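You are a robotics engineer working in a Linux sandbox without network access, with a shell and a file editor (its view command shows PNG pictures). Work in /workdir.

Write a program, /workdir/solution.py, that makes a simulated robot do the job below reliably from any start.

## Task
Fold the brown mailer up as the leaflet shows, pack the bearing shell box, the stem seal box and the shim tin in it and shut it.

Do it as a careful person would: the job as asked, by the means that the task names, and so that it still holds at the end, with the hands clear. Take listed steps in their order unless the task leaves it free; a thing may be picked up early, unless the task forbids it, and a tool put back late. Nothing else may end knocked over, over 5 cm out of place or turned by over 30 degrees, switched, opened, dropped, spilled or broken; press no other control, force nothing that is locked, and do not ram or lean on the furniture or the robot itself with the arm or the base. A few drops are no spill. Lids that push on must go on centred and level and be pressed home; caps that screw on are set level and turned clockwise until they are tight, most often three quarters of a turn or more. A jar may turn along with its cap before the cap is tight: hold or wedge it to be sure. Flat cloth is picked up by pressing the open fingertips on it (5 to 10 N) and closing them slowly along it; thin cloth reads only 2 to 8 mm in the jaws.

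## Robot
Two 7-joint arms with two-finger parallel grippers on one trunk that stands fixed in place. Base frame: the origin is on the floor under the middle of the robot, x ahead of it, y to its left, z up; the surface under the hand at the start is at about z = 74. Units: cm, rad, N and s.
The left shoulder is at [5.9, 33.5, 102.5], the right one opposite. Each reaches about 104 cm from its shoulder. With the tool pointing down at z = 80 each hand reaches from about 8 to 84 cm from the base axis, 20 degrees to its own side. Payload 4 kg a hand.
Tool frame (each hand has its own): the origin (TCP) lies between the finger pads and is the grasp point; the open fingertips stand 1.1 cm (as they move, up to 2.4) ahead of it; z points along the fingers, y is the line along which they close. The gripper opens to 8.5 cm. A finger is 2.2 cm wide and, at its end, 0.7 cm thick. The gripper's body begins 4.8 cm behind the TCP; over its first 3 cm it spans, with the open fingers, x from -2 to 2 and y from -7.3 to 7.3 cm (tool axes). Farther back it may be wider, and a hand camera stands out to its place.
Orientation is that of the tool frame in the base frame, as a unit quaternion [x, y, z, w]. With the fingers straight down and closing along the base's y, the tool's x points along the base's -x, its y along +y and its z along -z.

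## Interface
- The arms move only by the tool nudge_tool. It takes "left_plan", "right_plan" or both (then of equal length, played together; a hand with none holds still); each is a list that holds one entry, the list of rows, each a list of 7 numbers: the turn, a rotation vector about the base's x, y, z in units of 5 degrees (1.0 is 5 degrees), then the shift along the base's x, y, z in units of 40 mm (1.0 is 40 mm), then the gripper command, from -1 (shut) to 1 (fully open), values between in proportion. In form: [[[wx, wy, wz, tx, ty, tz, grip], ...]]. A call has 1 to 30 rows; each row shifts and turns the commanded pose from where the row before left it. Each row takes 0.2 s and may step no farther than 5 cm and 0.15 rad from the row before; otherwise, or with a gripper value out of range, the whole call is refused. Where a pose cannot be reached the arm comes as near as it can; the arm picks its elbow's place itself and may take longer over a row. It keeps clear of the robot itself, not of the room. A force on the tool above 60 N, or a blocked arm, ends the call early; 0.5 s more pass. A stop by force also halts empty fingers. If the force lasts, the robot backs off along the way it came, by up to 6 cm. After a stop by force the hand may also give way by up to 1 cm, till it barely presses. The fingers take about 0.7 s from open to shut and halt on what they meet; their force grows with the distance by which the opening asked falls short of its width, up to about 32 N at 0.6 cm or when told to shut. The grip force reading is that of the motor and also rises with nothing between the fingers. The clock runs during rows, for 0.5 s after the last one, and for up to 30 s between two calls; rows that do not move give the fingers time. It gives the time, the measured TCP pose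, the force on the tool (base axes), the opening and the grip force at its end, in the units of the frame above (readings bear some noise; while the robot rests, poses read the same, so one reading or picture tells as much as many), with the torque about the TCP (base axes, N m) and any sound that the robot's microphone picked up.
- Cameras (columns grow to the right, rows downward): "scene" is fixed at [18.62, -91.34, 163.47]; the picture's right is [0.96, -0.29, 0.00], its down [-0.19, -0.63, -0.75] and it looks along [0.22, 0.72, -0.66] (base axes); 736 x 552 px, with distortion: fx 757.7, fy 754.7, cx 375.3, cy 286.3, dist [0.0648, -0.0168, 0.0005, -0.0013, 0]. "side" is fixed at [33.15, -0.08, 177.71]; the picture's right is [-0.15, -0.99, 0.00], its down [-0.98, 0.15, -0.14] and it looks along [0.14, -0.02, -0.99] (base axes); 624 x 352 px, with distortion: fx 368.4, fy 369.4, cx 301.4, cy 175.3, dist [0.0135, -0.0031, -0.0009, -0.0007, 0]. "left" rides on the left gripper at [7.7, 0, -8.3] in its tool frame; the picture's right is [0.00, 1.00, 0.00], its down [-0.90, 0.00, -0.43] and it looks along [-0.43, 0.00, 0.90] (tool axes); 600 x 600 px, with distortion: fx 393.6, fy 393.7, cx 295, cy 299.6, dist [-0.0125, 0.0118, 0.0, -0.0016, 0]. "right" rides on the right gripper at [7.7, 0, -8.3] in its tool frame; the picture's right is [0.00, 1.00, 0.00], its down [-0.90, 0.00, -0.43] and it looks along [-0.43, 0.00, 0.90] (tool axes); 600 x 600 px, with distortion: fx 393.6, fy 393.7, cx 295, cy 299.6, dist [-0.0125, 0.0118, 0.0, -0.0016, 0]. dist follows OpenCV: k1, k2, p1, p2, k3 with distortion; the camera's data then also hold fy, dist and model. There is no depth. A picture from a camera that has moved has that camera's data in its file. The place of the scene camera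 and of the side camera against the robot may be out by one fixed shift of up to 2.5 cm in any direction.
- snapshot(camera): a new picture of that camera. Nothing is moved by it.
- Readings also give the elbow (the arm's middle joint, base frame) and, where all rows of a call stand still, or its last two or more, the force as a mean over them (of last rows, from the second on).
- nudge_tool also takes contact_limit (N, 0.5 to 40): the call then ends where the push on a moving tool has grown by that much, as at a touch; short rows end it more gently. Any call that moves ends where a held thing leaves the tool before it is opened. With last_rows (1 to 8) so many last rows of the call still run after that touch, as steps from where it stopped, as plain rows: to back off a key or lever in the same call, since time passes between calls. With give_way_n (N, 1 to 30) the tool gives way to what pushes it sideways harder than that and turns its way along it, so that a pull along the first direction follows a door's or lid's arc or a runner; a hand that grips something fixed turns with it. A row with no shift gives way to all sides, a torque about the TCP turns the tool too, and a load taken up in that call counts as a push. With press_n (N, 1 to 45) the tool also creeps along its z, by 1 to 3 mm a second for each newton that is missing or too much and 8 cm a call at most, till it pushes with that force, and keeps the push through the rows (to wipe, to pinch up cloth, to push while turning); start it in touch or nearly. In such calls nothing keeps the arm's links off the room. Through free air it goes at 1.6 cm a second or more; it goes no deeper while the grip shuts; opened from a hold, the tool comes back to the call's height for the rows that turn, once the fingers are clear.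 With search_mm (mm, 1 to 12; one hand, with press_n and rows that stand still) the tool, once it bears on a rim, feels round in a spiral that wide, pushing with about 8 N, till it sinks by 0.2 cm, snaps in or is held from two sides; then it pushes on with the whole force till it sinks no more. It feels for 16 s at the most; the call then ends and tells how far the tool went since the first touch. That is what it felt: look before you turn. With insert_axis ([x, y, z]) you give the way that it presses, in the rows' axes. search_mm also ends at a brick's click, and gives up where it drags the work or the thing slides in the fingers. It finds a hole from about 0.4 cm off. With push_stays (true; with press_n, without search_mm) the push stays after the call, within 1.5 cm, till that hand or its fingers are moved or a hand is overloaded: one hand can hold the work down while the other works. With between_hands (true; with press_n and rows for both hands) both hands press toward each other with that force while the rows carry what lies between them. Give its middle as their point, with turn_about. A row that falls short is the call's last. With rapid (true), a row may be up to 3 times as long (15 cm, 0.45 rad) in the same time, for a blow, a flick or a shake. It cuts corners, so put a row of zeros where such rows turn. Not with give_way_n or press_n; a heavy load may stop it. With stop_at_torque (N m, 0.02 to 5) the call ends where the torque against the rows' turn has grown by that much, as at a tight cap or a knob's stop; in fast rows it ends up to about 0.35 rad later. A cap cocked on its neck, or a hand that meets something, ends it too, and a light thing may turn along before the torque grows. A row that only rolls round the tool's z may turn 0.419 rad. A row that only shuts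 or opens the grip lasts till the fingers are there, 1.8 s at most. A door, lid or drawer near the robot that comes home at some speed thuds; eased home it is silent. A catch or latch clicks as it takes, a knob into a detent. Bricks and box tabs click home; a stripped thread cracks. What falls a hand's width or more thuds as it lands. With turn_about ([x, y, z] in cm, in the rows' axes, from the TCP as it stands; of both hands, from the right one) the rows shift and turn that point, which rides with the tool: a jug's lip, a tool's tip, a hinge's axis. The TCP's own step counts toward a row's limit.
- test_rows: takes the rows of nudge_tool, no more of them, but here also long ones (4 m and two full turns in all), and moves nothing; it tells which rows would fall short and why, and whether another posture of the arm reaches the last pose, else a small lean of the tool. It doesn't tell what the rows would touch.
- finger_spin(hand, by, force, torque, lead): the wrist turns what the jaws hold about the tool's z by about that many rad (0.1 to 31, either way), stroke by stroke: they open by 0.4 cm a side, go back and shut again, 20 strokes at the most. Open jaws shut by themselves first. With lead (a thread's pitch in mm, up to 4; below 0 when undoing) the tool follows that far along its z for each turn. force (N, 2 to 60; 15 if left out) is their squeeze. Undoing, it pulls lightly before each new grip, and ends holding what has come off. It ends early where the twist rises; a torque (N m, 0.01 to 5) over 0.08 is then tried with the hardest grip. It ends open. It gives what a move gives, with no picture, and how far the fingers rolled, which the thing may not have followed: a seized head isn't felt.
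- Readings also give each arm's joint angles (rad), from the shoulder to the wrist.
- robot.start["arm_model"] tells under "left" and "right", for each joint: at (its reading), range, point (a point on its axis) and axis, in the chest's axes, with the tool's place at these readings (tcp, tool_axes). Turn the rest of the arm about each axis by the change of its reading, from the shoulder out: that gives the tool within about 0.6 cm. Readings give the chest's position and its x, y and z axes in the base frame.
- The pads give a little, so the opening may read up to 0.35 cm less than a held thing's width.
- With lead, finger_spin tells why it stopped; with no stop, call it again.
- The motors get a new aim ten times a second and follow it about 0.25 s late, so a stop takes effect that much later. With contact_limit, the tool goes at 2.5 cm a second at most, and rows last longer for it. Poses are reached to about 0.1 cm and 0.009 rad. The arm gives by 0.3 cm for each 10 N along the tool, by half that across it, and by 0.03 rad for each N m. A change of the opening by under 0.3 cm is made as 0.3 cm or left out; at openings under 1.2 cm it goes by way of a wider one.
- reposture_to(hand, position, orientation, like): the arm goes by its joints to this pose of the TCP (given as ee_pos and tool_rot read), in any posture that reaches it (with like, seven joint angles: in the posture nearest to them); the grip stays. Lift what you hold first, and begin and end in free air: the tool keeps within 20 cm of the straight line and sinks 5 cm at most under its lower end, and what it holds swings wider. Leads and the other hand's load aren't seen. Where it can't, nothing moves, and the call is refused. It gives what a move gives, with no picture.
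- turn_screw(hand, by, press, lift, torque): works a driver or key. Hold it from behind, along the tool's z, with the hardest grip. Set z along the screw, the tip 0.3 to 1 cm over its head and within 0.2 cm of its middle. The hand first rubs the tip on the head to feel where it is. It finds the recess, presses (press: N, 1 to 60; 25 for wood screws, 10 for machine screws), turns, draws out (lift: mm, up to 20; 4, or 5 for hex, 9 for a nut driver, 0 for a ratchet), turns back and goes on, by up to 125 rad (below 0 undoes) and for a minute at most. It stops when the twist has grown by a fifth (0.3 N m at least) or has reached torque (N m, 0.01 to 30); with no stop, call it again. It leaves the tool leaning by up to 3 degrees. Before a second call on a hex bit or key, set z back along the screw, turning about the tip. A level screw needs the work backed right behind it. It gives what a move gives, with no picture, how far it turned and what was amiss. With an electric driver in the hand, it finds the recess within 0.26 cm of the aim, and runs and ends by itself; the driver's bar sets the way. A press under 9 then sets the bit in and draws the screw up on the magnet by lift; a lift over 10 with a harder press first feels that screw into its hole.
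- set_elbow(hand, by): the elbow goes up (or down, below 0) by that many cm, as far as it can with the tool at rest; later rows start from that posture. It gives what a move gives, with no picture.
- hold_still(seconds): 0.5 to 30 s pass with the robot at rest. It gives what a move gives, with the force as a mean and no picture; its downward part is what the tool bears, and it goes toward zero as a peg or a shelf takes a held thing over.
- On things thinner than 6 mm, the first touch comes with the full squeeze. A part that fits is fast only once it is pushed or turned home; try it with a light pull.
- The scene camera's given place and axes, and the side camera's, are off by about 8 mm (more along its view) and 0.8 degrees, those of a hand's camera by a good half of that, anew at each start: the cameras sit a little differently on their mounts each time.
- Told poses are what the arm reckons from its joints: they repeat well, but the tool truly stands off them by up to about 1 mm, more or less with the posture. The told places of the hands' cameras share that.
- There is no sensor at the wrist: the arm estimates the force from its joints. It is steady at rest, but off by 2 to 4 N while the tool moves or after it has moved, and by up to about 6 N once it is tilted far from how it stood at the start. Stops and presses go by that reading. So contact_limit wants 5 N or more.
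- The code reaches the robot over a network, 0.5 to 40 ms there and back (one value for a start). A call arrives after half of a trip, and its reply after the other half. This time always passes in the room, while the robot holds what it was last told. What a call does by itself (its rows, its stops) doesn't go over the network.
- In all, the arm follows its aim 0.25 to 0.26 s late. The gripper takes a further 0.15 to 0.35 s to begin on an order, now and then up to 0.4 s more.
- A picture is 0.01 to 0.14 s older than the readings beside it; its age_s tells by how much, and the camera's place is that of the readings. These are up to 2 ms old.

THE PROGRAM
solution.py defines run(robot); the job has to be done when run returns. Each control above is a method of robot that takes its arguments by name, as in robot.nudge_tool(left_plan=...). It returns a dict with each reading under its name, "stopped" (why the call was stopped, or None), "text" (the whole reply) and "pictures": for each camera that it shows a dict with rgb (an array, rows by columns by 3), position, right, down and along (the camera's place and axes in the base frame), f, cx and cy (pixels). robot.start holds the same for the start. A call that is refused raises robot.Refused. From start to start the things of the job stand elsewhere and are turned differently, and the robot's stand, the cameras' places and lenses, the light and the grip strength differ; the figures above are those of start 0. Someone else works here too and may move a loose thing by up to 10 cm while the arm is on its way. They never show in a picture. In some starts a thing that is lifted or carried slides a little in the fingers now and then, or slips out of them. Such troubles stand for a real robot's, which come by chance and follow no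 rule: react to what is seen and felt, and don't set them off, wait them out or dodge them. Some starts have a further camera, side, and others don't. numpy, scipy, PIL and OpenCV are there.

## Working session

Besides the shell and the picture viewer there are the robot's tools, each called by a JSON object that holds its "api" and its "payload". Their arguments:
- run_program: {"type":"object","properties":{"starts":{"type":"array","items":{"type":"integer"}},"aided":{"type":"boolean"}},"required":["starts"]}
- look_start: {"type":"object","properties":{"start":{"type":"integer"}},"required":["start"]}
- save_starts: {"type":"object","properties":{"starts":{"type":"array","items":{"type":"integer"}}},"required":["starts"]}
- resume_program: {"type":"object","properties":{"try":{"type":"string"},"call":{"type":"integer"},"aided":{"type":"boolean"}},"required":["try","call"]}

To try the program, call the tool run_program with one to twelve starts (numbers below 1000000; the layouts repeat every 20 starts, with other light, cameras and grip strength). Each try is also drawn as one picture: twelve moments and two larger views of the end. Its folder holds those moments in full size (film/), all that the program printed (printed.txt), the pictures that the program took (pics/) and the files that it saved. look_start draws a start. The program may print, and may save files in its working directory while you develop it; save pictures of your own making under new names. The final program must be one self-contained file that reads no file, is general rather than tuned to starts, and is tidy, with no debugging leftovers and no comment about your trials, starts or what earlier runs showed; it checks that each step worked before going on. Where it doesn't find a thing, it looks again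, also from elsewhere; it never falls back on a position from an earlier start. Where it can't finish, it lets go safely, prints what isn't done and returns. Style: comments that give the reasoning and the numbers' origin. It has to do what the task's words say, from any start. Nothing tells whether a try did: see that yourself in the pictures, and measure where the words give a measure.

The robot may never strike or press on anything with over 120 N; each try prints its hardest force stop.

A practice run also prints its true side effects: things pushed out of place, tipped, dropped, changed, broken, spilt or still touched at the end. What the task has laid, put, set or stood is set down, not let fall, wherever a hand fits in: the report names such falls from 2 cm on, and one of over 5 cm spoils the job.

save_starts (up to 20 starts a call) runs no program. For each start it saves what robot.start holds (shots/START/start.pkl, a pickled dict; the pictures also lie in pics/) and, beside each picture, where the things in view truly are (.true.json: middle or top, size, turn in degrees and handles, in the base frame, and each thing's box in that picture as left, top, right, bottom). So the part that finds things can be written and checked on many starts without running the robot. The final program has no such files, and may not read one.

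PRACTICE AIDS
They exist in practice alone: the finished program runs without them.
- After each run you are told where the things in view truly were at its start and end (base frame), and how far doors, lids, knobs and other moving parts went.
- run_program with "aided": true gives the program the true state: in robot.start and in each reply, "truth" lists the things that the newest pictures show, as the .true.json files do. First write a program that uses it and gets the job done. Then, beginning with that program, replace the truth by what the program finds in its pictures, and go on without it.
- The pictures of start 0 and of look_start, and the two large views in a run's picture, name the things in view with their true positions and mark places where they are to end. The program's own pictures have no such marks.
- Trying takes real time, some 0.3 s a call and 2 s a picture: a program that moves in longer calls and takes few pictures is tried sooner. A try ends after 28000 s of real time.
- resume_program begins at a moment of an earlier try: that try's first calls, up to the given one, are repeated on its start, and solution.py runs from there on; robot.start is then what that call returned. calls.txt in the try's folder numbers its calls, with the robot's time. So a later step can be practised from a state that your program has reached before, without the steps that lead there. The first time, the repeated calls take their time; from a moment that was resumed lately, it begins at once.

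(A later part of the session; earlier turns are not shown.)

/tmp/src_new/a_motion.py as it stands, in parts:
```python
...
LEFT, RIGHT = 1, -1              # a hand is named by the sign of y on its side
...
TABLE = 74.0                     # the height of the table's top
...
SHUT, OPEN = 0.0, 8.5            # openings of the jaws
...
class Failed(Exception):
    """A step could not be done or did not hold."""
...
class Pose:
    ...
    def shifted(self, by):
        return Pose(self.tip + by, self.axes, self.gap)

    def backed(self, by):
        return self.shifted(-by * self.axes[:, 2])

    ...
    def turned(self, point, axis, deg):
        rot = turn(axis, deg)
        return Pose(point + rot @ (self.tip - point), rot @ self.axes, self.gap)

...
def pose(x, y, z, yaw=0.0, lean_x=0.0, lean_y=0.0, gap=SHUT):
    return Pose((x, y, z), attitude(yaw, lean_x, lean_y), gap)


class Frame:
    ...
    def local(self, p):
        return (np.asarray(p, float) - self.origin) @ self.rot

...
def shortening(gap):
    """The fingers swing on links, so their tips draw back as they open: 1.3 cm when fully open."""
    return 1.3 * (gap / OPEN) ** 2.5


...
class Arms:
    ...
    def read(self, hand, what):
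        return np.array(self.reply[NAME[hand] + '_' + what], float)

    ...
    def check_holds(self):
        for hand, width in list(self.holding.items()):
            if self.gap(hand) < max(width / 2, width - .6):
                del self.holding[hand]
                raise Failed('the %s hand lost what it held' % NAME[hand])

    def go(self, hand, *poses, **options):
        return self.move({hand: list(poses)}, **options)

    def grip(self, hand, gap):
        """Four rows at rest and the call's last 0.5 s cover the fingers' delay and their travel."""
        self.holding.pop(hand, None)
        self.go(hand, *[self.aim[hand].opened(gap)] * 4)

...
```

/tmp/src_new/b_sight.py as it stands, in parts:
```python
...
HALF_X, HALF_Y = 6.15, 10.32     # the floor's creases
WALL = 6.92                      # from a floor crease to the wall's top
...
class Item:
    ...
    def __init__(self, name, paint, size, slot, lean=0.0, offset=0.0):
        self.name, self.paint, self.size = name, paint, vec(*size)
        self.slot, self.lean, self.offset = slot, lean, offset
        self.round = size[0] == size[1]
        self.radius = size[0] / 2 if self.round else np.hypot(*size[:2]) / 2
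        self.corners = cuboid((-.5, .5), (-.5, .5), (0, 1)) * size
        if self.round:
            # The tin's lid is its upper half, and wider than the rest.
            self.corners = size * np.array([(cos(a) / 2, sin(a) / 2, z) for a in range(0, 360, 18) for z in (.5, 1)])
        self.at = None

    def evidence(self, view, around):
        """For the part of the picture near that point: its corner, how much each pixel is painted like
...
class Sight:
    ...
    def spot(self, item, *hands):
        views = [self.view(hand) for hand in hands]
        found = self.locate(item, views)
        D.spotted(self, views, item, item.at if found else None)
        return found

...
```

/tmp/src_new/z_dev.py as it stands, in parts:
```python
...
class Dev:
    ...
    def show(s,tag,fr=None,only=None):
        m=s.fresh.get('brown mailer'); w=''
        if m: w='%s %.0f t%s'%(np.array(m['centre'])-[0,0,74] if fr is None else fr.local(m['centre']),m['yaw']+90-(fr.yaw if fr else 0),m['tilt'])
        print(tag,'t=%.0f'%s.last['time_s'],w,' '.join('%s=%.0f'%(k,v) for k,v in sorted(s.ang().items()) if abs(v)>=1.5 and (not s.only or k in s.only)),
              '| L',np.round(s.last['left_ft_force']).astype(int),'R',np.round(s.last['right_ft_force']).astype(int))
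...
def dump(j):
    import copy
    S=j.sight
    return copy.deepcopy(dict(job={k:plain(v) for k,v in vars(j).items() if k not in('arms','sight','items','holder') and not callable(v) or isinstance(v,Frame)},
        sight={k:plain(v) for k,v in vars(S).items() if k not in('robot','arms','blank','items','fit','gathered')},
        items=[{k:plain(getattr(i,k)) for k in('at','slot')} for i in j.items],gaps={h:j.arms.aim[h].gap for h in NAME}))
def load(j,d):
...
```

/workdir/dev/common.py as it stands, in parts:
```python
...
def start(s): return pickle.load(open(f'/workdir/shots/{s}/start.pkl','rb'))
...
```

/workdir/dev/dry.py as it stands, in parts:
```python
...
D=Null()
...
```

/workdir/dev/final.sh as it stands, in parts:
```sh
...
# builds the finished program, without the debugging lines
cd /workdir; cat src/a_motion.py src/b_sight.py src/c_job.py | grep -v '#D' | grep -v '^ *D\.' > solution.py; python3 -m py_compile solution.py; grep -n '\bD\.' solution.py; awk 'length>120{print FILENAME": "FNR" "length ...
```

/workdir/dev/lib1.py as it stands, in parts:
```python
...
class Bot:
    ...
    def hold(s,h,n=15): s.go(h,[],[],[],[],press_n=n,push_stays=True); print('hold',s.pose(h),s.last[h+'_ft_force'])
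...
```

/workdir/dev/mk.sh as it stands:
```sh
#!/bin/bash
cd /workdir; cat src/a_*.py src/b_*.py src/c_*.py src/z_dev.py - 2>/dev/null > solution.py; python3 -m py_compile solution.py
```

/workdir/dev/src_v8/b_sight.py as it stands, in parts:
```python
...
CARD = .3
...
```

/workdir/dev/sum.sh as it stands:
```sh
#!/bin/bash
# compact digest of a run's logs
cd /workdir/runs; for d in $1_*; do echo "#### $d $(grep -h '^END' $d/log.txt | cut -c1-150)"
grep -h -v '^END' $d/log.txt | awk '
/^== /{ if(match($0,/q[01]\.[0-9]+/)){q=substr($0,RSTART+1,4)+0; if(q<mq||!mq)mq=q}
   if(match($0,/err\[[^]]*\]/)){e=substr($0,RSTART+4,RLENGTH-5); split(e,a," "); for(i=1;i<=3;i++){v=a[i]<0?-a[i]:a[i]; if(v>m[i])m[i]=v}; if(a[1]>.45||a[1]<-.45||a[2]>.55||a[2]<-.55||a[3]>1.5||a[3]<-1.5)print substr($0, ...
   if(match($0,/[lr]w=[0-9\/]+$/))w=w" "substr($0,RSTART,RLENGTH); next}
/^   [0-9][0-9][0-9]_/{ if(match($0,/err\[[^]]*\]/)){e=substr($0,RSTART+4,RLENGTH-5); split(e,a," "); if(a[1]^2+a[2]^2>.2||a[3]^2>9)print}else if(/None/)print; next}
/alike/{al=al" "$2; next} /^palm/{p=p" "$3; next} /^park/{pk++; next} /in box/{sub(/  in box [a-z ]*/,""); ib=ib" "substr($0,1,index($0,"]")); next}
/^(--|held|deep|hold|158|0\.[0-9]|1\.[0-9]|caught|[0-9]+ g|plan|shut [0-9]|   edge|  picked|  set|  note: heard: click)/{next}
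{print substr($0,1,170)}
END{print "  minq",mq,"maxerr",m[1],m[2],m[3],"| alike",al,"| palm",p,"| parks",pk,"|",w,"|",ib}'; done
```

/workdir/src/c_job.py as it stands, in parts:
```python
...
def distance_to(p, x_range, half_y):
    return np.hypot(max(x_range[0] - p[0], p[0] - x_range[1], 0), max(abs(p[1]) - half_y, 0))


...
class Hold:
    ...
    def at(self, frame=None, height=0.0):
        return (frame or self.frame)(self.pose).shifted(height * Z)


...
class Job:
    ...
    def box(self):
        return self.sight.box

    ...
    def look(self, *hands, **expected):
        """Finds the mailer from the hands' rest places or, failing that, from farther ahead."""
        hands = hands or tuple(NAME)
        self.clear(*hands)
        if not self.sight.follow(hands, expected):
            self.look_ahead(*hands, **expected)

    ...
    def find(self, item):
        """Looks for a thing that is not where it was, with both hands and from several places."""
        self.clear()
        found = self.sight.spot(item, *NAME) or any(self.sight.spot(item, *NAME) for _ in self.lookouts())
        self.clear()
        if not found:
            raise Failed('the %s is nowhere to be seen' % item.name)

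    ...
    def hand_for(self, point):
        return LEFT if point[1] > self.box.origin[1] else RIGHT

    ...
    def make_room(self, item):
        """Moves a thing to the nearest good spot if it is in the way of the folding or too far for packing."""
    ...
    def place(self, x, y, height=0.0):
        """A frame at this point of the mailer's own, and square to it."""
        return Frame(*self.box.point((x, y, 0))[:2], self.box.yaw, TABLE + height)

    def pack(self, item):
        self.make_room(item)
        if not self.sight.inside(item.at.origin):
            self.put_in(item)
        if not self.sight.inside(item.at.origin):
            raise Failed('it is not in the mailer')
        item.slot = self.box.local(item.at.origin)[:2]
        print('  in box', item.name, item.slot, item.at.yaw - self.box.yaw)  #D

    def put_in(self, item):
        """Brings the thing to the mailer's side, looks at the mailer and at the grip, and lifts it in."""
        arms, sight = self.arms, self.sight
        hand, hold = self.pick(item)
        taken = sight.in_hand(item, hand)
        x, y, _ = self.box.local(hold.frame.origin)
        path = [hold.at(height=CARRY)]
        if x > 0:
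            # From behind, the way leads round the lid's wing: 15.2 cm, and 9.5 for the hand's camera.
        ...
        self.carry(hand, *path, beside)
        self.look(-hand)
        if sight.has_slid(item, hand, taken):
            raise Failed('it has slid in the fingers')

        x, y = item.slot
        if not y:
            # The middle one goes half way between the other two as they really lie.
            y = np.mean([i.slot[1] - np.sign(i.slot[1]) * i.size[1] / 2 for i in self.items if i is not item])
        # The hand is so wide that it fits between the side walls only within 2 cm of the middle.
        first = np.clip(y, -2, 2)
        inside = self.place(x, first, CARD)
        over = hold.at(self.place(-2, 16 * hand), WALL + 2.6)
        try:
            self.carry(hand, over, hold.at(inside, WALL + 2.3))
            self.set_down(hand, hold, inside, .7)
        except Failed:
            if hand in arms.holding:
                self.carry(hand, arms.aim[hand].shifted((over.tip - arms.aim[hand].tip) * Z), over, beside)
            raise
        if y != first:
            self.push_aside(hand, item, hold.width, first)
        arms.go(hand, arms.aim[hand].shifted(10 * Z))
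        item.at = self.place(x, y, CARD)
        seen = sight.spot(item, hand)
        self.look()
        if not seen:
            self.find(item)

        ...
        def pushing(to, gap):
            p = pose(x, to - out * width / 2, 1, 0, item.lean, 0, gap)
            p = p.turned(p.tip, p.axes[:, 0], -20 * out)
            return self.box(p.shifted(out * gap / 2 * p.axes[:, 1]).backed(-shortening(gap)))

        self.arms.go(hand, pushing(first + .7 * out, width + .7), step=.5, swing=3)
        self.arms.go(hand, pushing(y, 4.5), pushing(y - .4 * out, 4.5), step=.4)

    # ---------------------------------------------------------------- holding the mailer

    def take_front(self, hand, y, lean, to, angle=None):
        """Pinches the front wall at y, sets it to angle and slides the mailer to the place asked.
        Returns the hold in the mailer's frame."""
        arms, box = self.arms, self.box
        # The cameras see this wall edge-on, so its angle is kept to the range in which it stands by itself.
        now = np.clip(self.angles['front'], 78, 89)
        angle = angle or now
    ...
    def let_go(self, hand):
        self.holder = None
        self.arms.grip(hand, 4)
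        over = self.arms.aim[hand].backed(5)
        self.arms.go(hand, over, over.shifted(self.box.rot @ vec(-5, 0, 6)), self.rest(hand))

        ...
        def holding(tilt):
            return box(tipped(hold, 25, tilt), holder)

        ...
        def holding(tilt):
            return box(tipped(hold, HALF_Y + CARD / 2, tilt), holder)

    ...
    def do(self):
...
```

```bash
cd /workdir; dev/sum.sh 088 | grep -v '^The mailer is' | sed 's/ t0 B=.*//' | cut -c1-220 | head -70; grep -A12 'packing the stem' runs/088_start167/log.txt | cut -c1-150
```

```text
#### 088_start163 END t=727 [45.3  1.2  0.1] -2
While packing the bearing shell box: the right hand lost what it held.
  minq 0.85 maxerr 0.2 0.1 0.7 | alike  0.94 0.97 0.97 | palm  1.0 0.0 | parks 1 |  lw=93/92 rw=92/91 |  [ 2.88 -5.63] [2.05 5.5 ] [-0.31  0.08]
#### 088_start166 END t=722 [49.1  1.8  0.1] -1
While packing the stem seal box: it has slid in the fingers.
   068_spot_r red [47.9  1.9 -0.6] err[ 0.5 -0.  -0.6] z0.2 t0
  minq 0.83 maxerr 0.1 0.1 0.6 | alike  0.94 0.62 0.98 0.96 | palm  1.2 0.0 | parks  |  lw=92/91 rw=96/92 |  [ 2.84 -5.65] [2.16 5.43] [0.1  0.02]
#### 088_start167 END t=757 [45.   0.2  0.1] -1
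While packing the bearing shell box: the right hand lost what it held.
  minq 0.88 maxerr 0.1 0.2 0.5 | alike  0.90 0.75 0.97 0.98 | palm  1.2 0.0 | parks 2 |  lw=92/91 rw=94/92 |  [ 2.75 -5.54] [2.14 5.61] [-0.19  0.22]
#### 088_start169 END t=700 [45.9  0.2  0.1] 0
  minq 0.8 maxerr 0.1 0.3 0.6 | alike  0.92 0.88 0.92 | palm  1.0 0.0 | parks 1 |  lw=92/91 rw=94/92 |  [ 2.78 -5.54] [2.12 5.52] [0.32 0.04]
#### 088_start172 END t=709 [44.1 -7.8  0.1] 0
  minq 0.8 maxerr 0.2 0.2 0.5 | alike  0.89 0.95 0.96 | palm  0.0 0.8 | parks  |  lw=93/93 rw=92/91 |  [ 2.82 -5.59] [2.17 5.42] [-0.05  0.04]
#### 088_start173 END t=703 [48.6  1.9  0.1] -1
2.00 t=375 [0.17 0.13 0.2 ] 0
  minq 0.86 maxerr 0.1 0.3 0.6 | alike  0.91 0.77 0.95 | palm  1.2 1.0 -0.2 | parks  |  lw=91/90 rw=94/92 |  [ 2.72 -5.45] [1.98 5.13] [-0.07  0.04]
#### 088_start175 END t=718 [49.6 -0.3  0.1] -2
   062_spot_r red [49.3 -0.1 -1.2] err[ 0.5  0.1 -0.2] z0.2 t0
  minq 0.77 maxerr 0.1 0.2 0.6 | alike  0.90 0.94 0.94 | palm  0.0 1.2 | parks 1 |  lw=93/92 rw=95/93 |  [ 2.78 -5.57] [2.21 5.4 ] [0.08 0.12]
#### 088_start178 END t=760 [44.8 -8.2  0.1] -1
  minq 0.82 maxerr 0.1 0.2 0.4 | alike  0.91 0.96 0.96 | palm  -0.2 1.2 | parks 2 |  lw=93/92 rw=94/92 |  [ 2.67 -5.74] [2.25 5.09] [-0.19 -0.4 ]
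#### 088_start61 END t=748 [53.3 -8.   0.1] 1
2.16 t=471 [-0.34 -0.23  0.1 ] 0
   064_spot_r red [53.7 -8.3  0.7] err[ 0.5 -0.1 -0.3] z0.2 t0
  minq 0.78 maxerr 0.2 0.3 0.4 | alike  0.94 0.92 0.82 | palm  -0.2 1.2 1.0 | parks 2 |  lw=93/90 rw=94/90 |  [ 2.56 -5.08] [1.77 5.47] [-0.09 -0.04]
#### 088_start70 END t=768 [44.4 -7.7  0.1] 1
   068_spot_r red [44.4 -8.1  0.6] err[ 0.4 -0.2  0.6] z0.2 t0
  minq 0.83 maxerr 0.1 0.2 0.4 | alike  0.95 0.97 0.97 | palm  -0.2 1.2 | parks 3 |  lw=92/91 rw=91/90 |  [ 2.2  -5.68] [2.12 5.6 ] [ 0.05 -0.14]
-- packing the stem seal box c265 #14
   055_spot_l blue [48.9 31.6 85.6] err[-0.1  0.   0.6] z-0.1 t0
   056_spot_l blue [48.9 31.8 85. ] err[-0.1  0.1 -0. ] z-0.1 t0
  picked stem seal box 5.02
== 058_pack_r c276 t542 [44.  0. -1.] err[-0.   0.1 -0.2] q0.98 
  alike 0.75
  set [-0.18 -0.12 -0.34] 5.02
   060_spot_l blue [46.2  5.6 -1.2] err[ 0.2  0.2 -0.2] z0.2 t0
== 061_pack_l c287 t558 [44.  -0.  -0.8] err[-0.   0.1 -0. ] q0.99 
  in box stem seal box [2.14 5.61] -0.4084662878638726
-- packing the bearing shell box c287 #15
   063_spot_r red [ 44.1 -33.1 -20. ] err[ 0.  0. -1.] z-0.1 t0
   064_spot_r red [ 44.1 -33.1 160.6] err[ 0.   0.  -0.4] z-0.1 t0
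```

View /workdir/runs/088_start167/film.png

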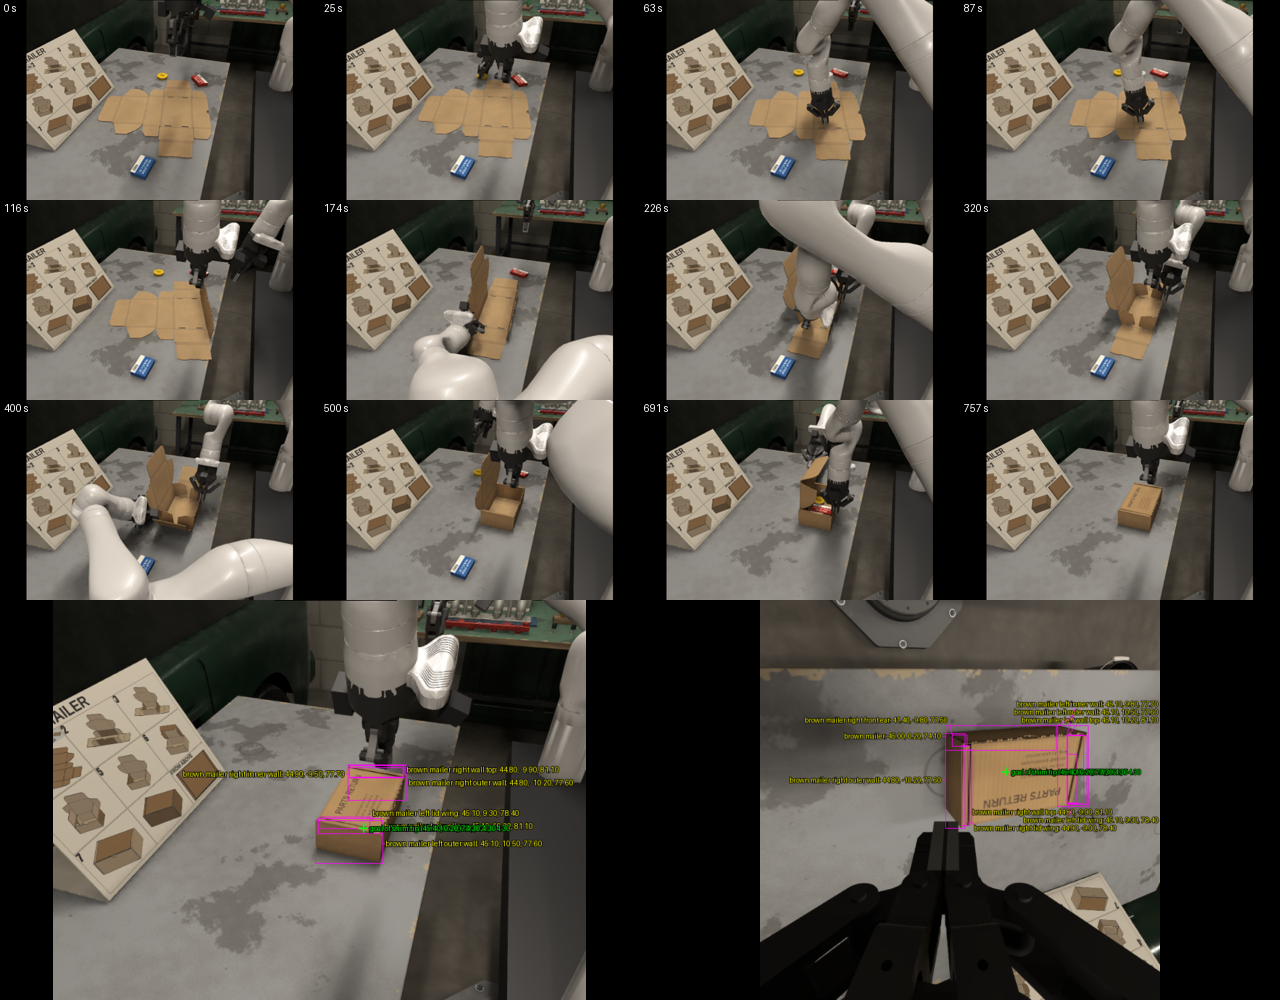

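```bash
cd /workdir/runs; for s in 163 167; do echo "## $s"; grep -B4 -A12 'lost what' 088_start$s/log.txt | cut -c1-140; done; grep -B4 -A6 'has slid' 088_start166/log.txt | cut -c1-140; grep -n -i 'left the tool' 088_start163/calls.txt 088_start167/calls.txt | cut -c1-200 | tail; tail -3 088_start163/calls.txt | cut -c1-200
```

```text
## 163
-- packing the bearing shell box c267 #15
   057_spot_r red [ 56.  -29.  -14.4] err[ 0.  -0.1 -0.4] z-0.1 t0
   058_spot_r red [ 56.1 -29.1 -15. ] err[ 0.1 -0.2 -1. ] z-0.1 t0
  picked bearing shell box 4.65
While packing the bearing shell box: the right hand lost what it held.
== 060_x_l c281 t546 [45.2  1.2 -1.7] err[ 0.1 -0.1  0.2] q0.97 
   062_find_l red [ 51.9 -28.9 -15.6] err[-0.  -0.  -0.6] z-0.1 t0
   064_spot_r red [ 51.9 -29.  -15.6] err[ 0.  -0.1 -0.6] z-0.1 t0
   065_spot_r red [ 51.9 -29.  -15.6] err[-0.  -0.1 -0.6] z-0.1 t0
  picked bearing shell box 4.6
== 067_pack_l c296 t559 [45.2  1.3 -1.7] err[ 0.1 -0.   0.1] q0.98 
  alike 0.97
  set [ 0.   0.  -0.1] 4.6
   069_spot_r red [44.9  1.3 -1.9] err[ 0.1 -0.1 -0.9] z0.2 t0
== 070_pack_l c305 t572 [45.2  1.2 -1.7] err[ 0.1 -0.1  0.2] q0.96 
  in box bearing shell box [-0.31  0.08] -0.24808013045840416
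-- folding the tuck flap and the left wing c305 #16
## 167
   064_spot_r red [ 44.1 -33.1 160.6] err[ 0.   0.  -0.4] z-0.1 t0
  picked bearing shell box 4.59
== 066_pack_l c298 t570 [43.9  0.  -0.7] err[-0.1  0.1  0.1] q1.00 
  alike 0.97
While packing the bearing shell box: the right hand lost what it held.
== 068_x_l c306 t578 [44.   0.  -0.9] err[-0.   0.1 -0.1] q0.99 
   070_find_l red [ 40.2 -17.8  -1.3] err[-0.   0.1 -0.3] z-0.1 t0
   072_spot_r red [ 40.2 -17.7  -1.3] err[ 0.   0.2 -0.3] z-0.1 t0
   073_spot_r red [ 40.2 -17.7  -1.3] err[ 0.   0.2 -0.3] z-0.1 t0
  picked bearing shell box 4.59
== 075_pack_l c321 t588 [43.9  0.  -0.7] err[-0.1  0.1  0.1] q0.99 
  alike 0.98
  set [ 0.   0.  -0.1] 4.59
   077_spot_r red [43.8  0.2 -1.6] err[ 0.1  0.1 -0.6] z0.2 t0
== 078_pack_l c330 t601 [43.9 -0.  -0.8] err[-0.1  0.1  0. ] q0.97 
  in box bearing shell box [-0.19  0.22] -0.8452334683313829
-- folding the tuck flap and the left wing c330 #16
   047_spot_l blue [ 64.   29.7 109.4] err[ 0.  -0.  -0.6] z-0.1 t0
  picked stem seal box 4.99
== 049_pack_r c241 t501 [47.7  1.8 -1.3] err[ 0.   0.  -0.5] q0.98 
  alike 0.62
While packing the stem seal box: it has slid in the fingers.
== 051_x_l c249 t510 [47.8  1.8 -0.9] err[ 0.1  0.  -0.1] q0.95 
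   053_find_l blue [45.8 20.5 -1.2] err[ 0.1  0.  -1.2] z-0.1 t0
   055_spot_l blue [45.9 20.5 -0.6] err[ 0.2  0.  -0.6] z-0.1 t0
   056_spot_l blue [45.9 20.6 -0.6] err[ 0.2  0.1 -0.6] z-0.1 t0
  picked stem seal box 4.99
== 058_pack_r c264 t521 [47.7  1.8 -1.3] err[ 0.   0.  -0.5] q0.99 
362 727.0 s nudge_tool
363 727.0 s snapshot
364 727.1 s snapshot
```

```bash
cd /workdir; cp -r src dev/src_v9; python3 - <<'E'
p='src/c_job.py'; s=open(p).read()
old=s[s.index("    def pack(self, item):"):s.index("    def put_in(self, item):")]
s=s.replace(old,'''    def give_way(self, item):
        """Slides the mailer sideways if a thing has come to lie too near its walls or its lid for the hand."""
        def crowded(shift):
            p = self.box.local(item.at.origin) - shift * Y
            return distance_to(p, (-HALF_X, HALF_X), HALF_Y) < 7 or distance_to(p, (6, 8), 15.3) < 8

        shift = min((s for s in range(-15, 16) if not crowded(s)), key=abs, default=0)
        if shift:
            hand = LEFT if shift > 0 else RIGHT
            self.take_front(hand, 3, 5, self.place(0, shift + hand), 89)
            self.let_go(hand)
            self.find(item)

    def pack(self, item):
        self.make_room(item)
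        if not self.sight.inside(item.at.origin):
            self.give_way(item)
            self.put_in(item)
        if not self.sight.inside(item.at.origin):
            raise Failed('it is not in the mailer')
        x, y, _ = self.box.local(item.at.origin)
        if item.slot[1] and 0 < y / item.slot[1] < .8:
            # It has slipped in short of its place, where it would leave no room for the others.
            self.push_aside(self.hand_for(item.at.origin), item, min(x, item.slot[0]), y - np.sign(y))
        item.lies = self.box.local(item.at.origin)[1]
        print('  in box', item.name, self.box.local(item.at.origin)[:2], item.at.yaw - self.box.yaw)  #D

''')
s=s.replace("y = np.mean([i.slot[1] - np.sign(i.slot[1]) * i.size[1] / 2 for i in self.items if i is not item])",
 "y = np.mean([i.lies - np.sign(i.slot[1]) * i.size[1] / 2 for i in self.items if i is not item])")
old=s[s.index("        # The hand is so wide that it fits between"):s.index("        try:\n            self.carry(hand, over")]
s=s.replace(old,'''        # The hand is so wide that it fits between the side walls only within 2 cm of the middle.
        y = np.clip(y, -2, 2)
        inside = self.place(x, y, CARD)
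        over = hold.at(self.place(min(x, 0), 16 * hand), WALL + 2.6)
''')
old=s[s.index("        if y != first:"):s.index("    # ---------------------------------------------------------------- holding the mailer")]
s=s.replace(old,'''        if item.slot[1]:
            self.push_aside(hand, item, x, y + .7 * np.sign(y))
        else:
            self.leave(hand, item, x, y)

    def push_aside(self, hand, item, x, start):
        """Slides the thing from y = start to its slot with the inner finger. The wrist leans towards the
        middle by 20 degrees, which lifts the outer finger over the thing and keeps the hand off the wall."""
        arms, y, out = self.arms, item.slot[1], np.sign(item.slot[1])

        def pushing(to, gap):
            p = pose(x, to - out * item.size[1] / 2, 1, 0, item.lean, 0, gap)
            p = p.turned(p.tip, p.axes[:, 0], -20 * out)
            return self.box(p.shifted(out * gap / 2 * p.axes[:, 1]).backed(-shortening(gap)))

        first = pushing(start, item.size[1] + .7)
        if arms.aim[hand].tip[2] < TABLE + WALL:
            arms.go(hand, first, step=.5, swing=3)
        else:
            arms.go(hand, first.backed(12), first.backed(7))
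            if arms.go(hand, first, step=.5, contact_limit=8):
                return self.leave(hand, item, x, start)
        arms.go(hand, pushing(y, 4.5), pushing(y - .4 * out, 4.5), step=.4)
        self.leave(hand, item, x, y)

    def leave(self, hand, item, x, y):
        """Lifts the hand out of the mailer, and looks whether the thing lies at that point of it."""
        self.arms.go(hand, self.arms.aim[hand].shifted(10 * Z))
        item.at = self.place(x, y, CARD)
        seen = self.sight.spot(item, hand)
        self.look()
        if not seen:
            self.find(item)

''')
open(p,'w').write(s)
p='src/b_sight.py'; s=open(p).read()
s=s.replace("""        self.at = None

    def evidence""","""        self.at = None           # where it was last seen
        self.lies = None         # once it is packed, its y in the mailer

    def evidence""")
open(p,'w').write(s)
p='src/z_dev.py'; s=open(p).read()
s=s.replace("for k in('at','slot')","for k in('at','lies')")
open(p,'w').write(s)
E
python3 dev/dry.py | grep -v '{} $'
cat > dev/drop.py <<'E'
def test(j):
    import random
    rng=random.Random(int(1000*abs(D.start['left_ee_pos'][0]*D.start['right_ee_pos'][1]))+SEED)
    ca=Job.carry; todo=[i.name for i in j.items]
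    def carry(s,hand,*poses):
        import sys
        f=sys._getframe(1)
        if f.f_code.co_name=='put_in' and len(poses)==2 and poses[0] is f.f_locals.get('over') and f.f_locals['item'].name in todo:
            item=f.f_locals['item']; todo.remove(item.name)
            if rng.random()<.75:
                a,b=poses; y=rng.uniform(2,15); k=(16-y)/(16-2*bool(item.slot[1])); ca(s,hand,a,a.shifted((b.tip-a.tip)*k))
                print('DROP',item.name,'%.1f'%y); w=s.arms.holding[hand]; s.arms.grip(hand,min(w+1.5,OPEN)); s.arms.grip(hand,SHUT); s.arms.holding[hand]=w; s.arms.check_holds()
        return ca(s,hand,*poses)
    Job.carry=carry
    j.do(); D.show('END')
E
(echo SEED=0; cat dev/drop.py) | dev/mk.sh
```

```text
(no output)
```

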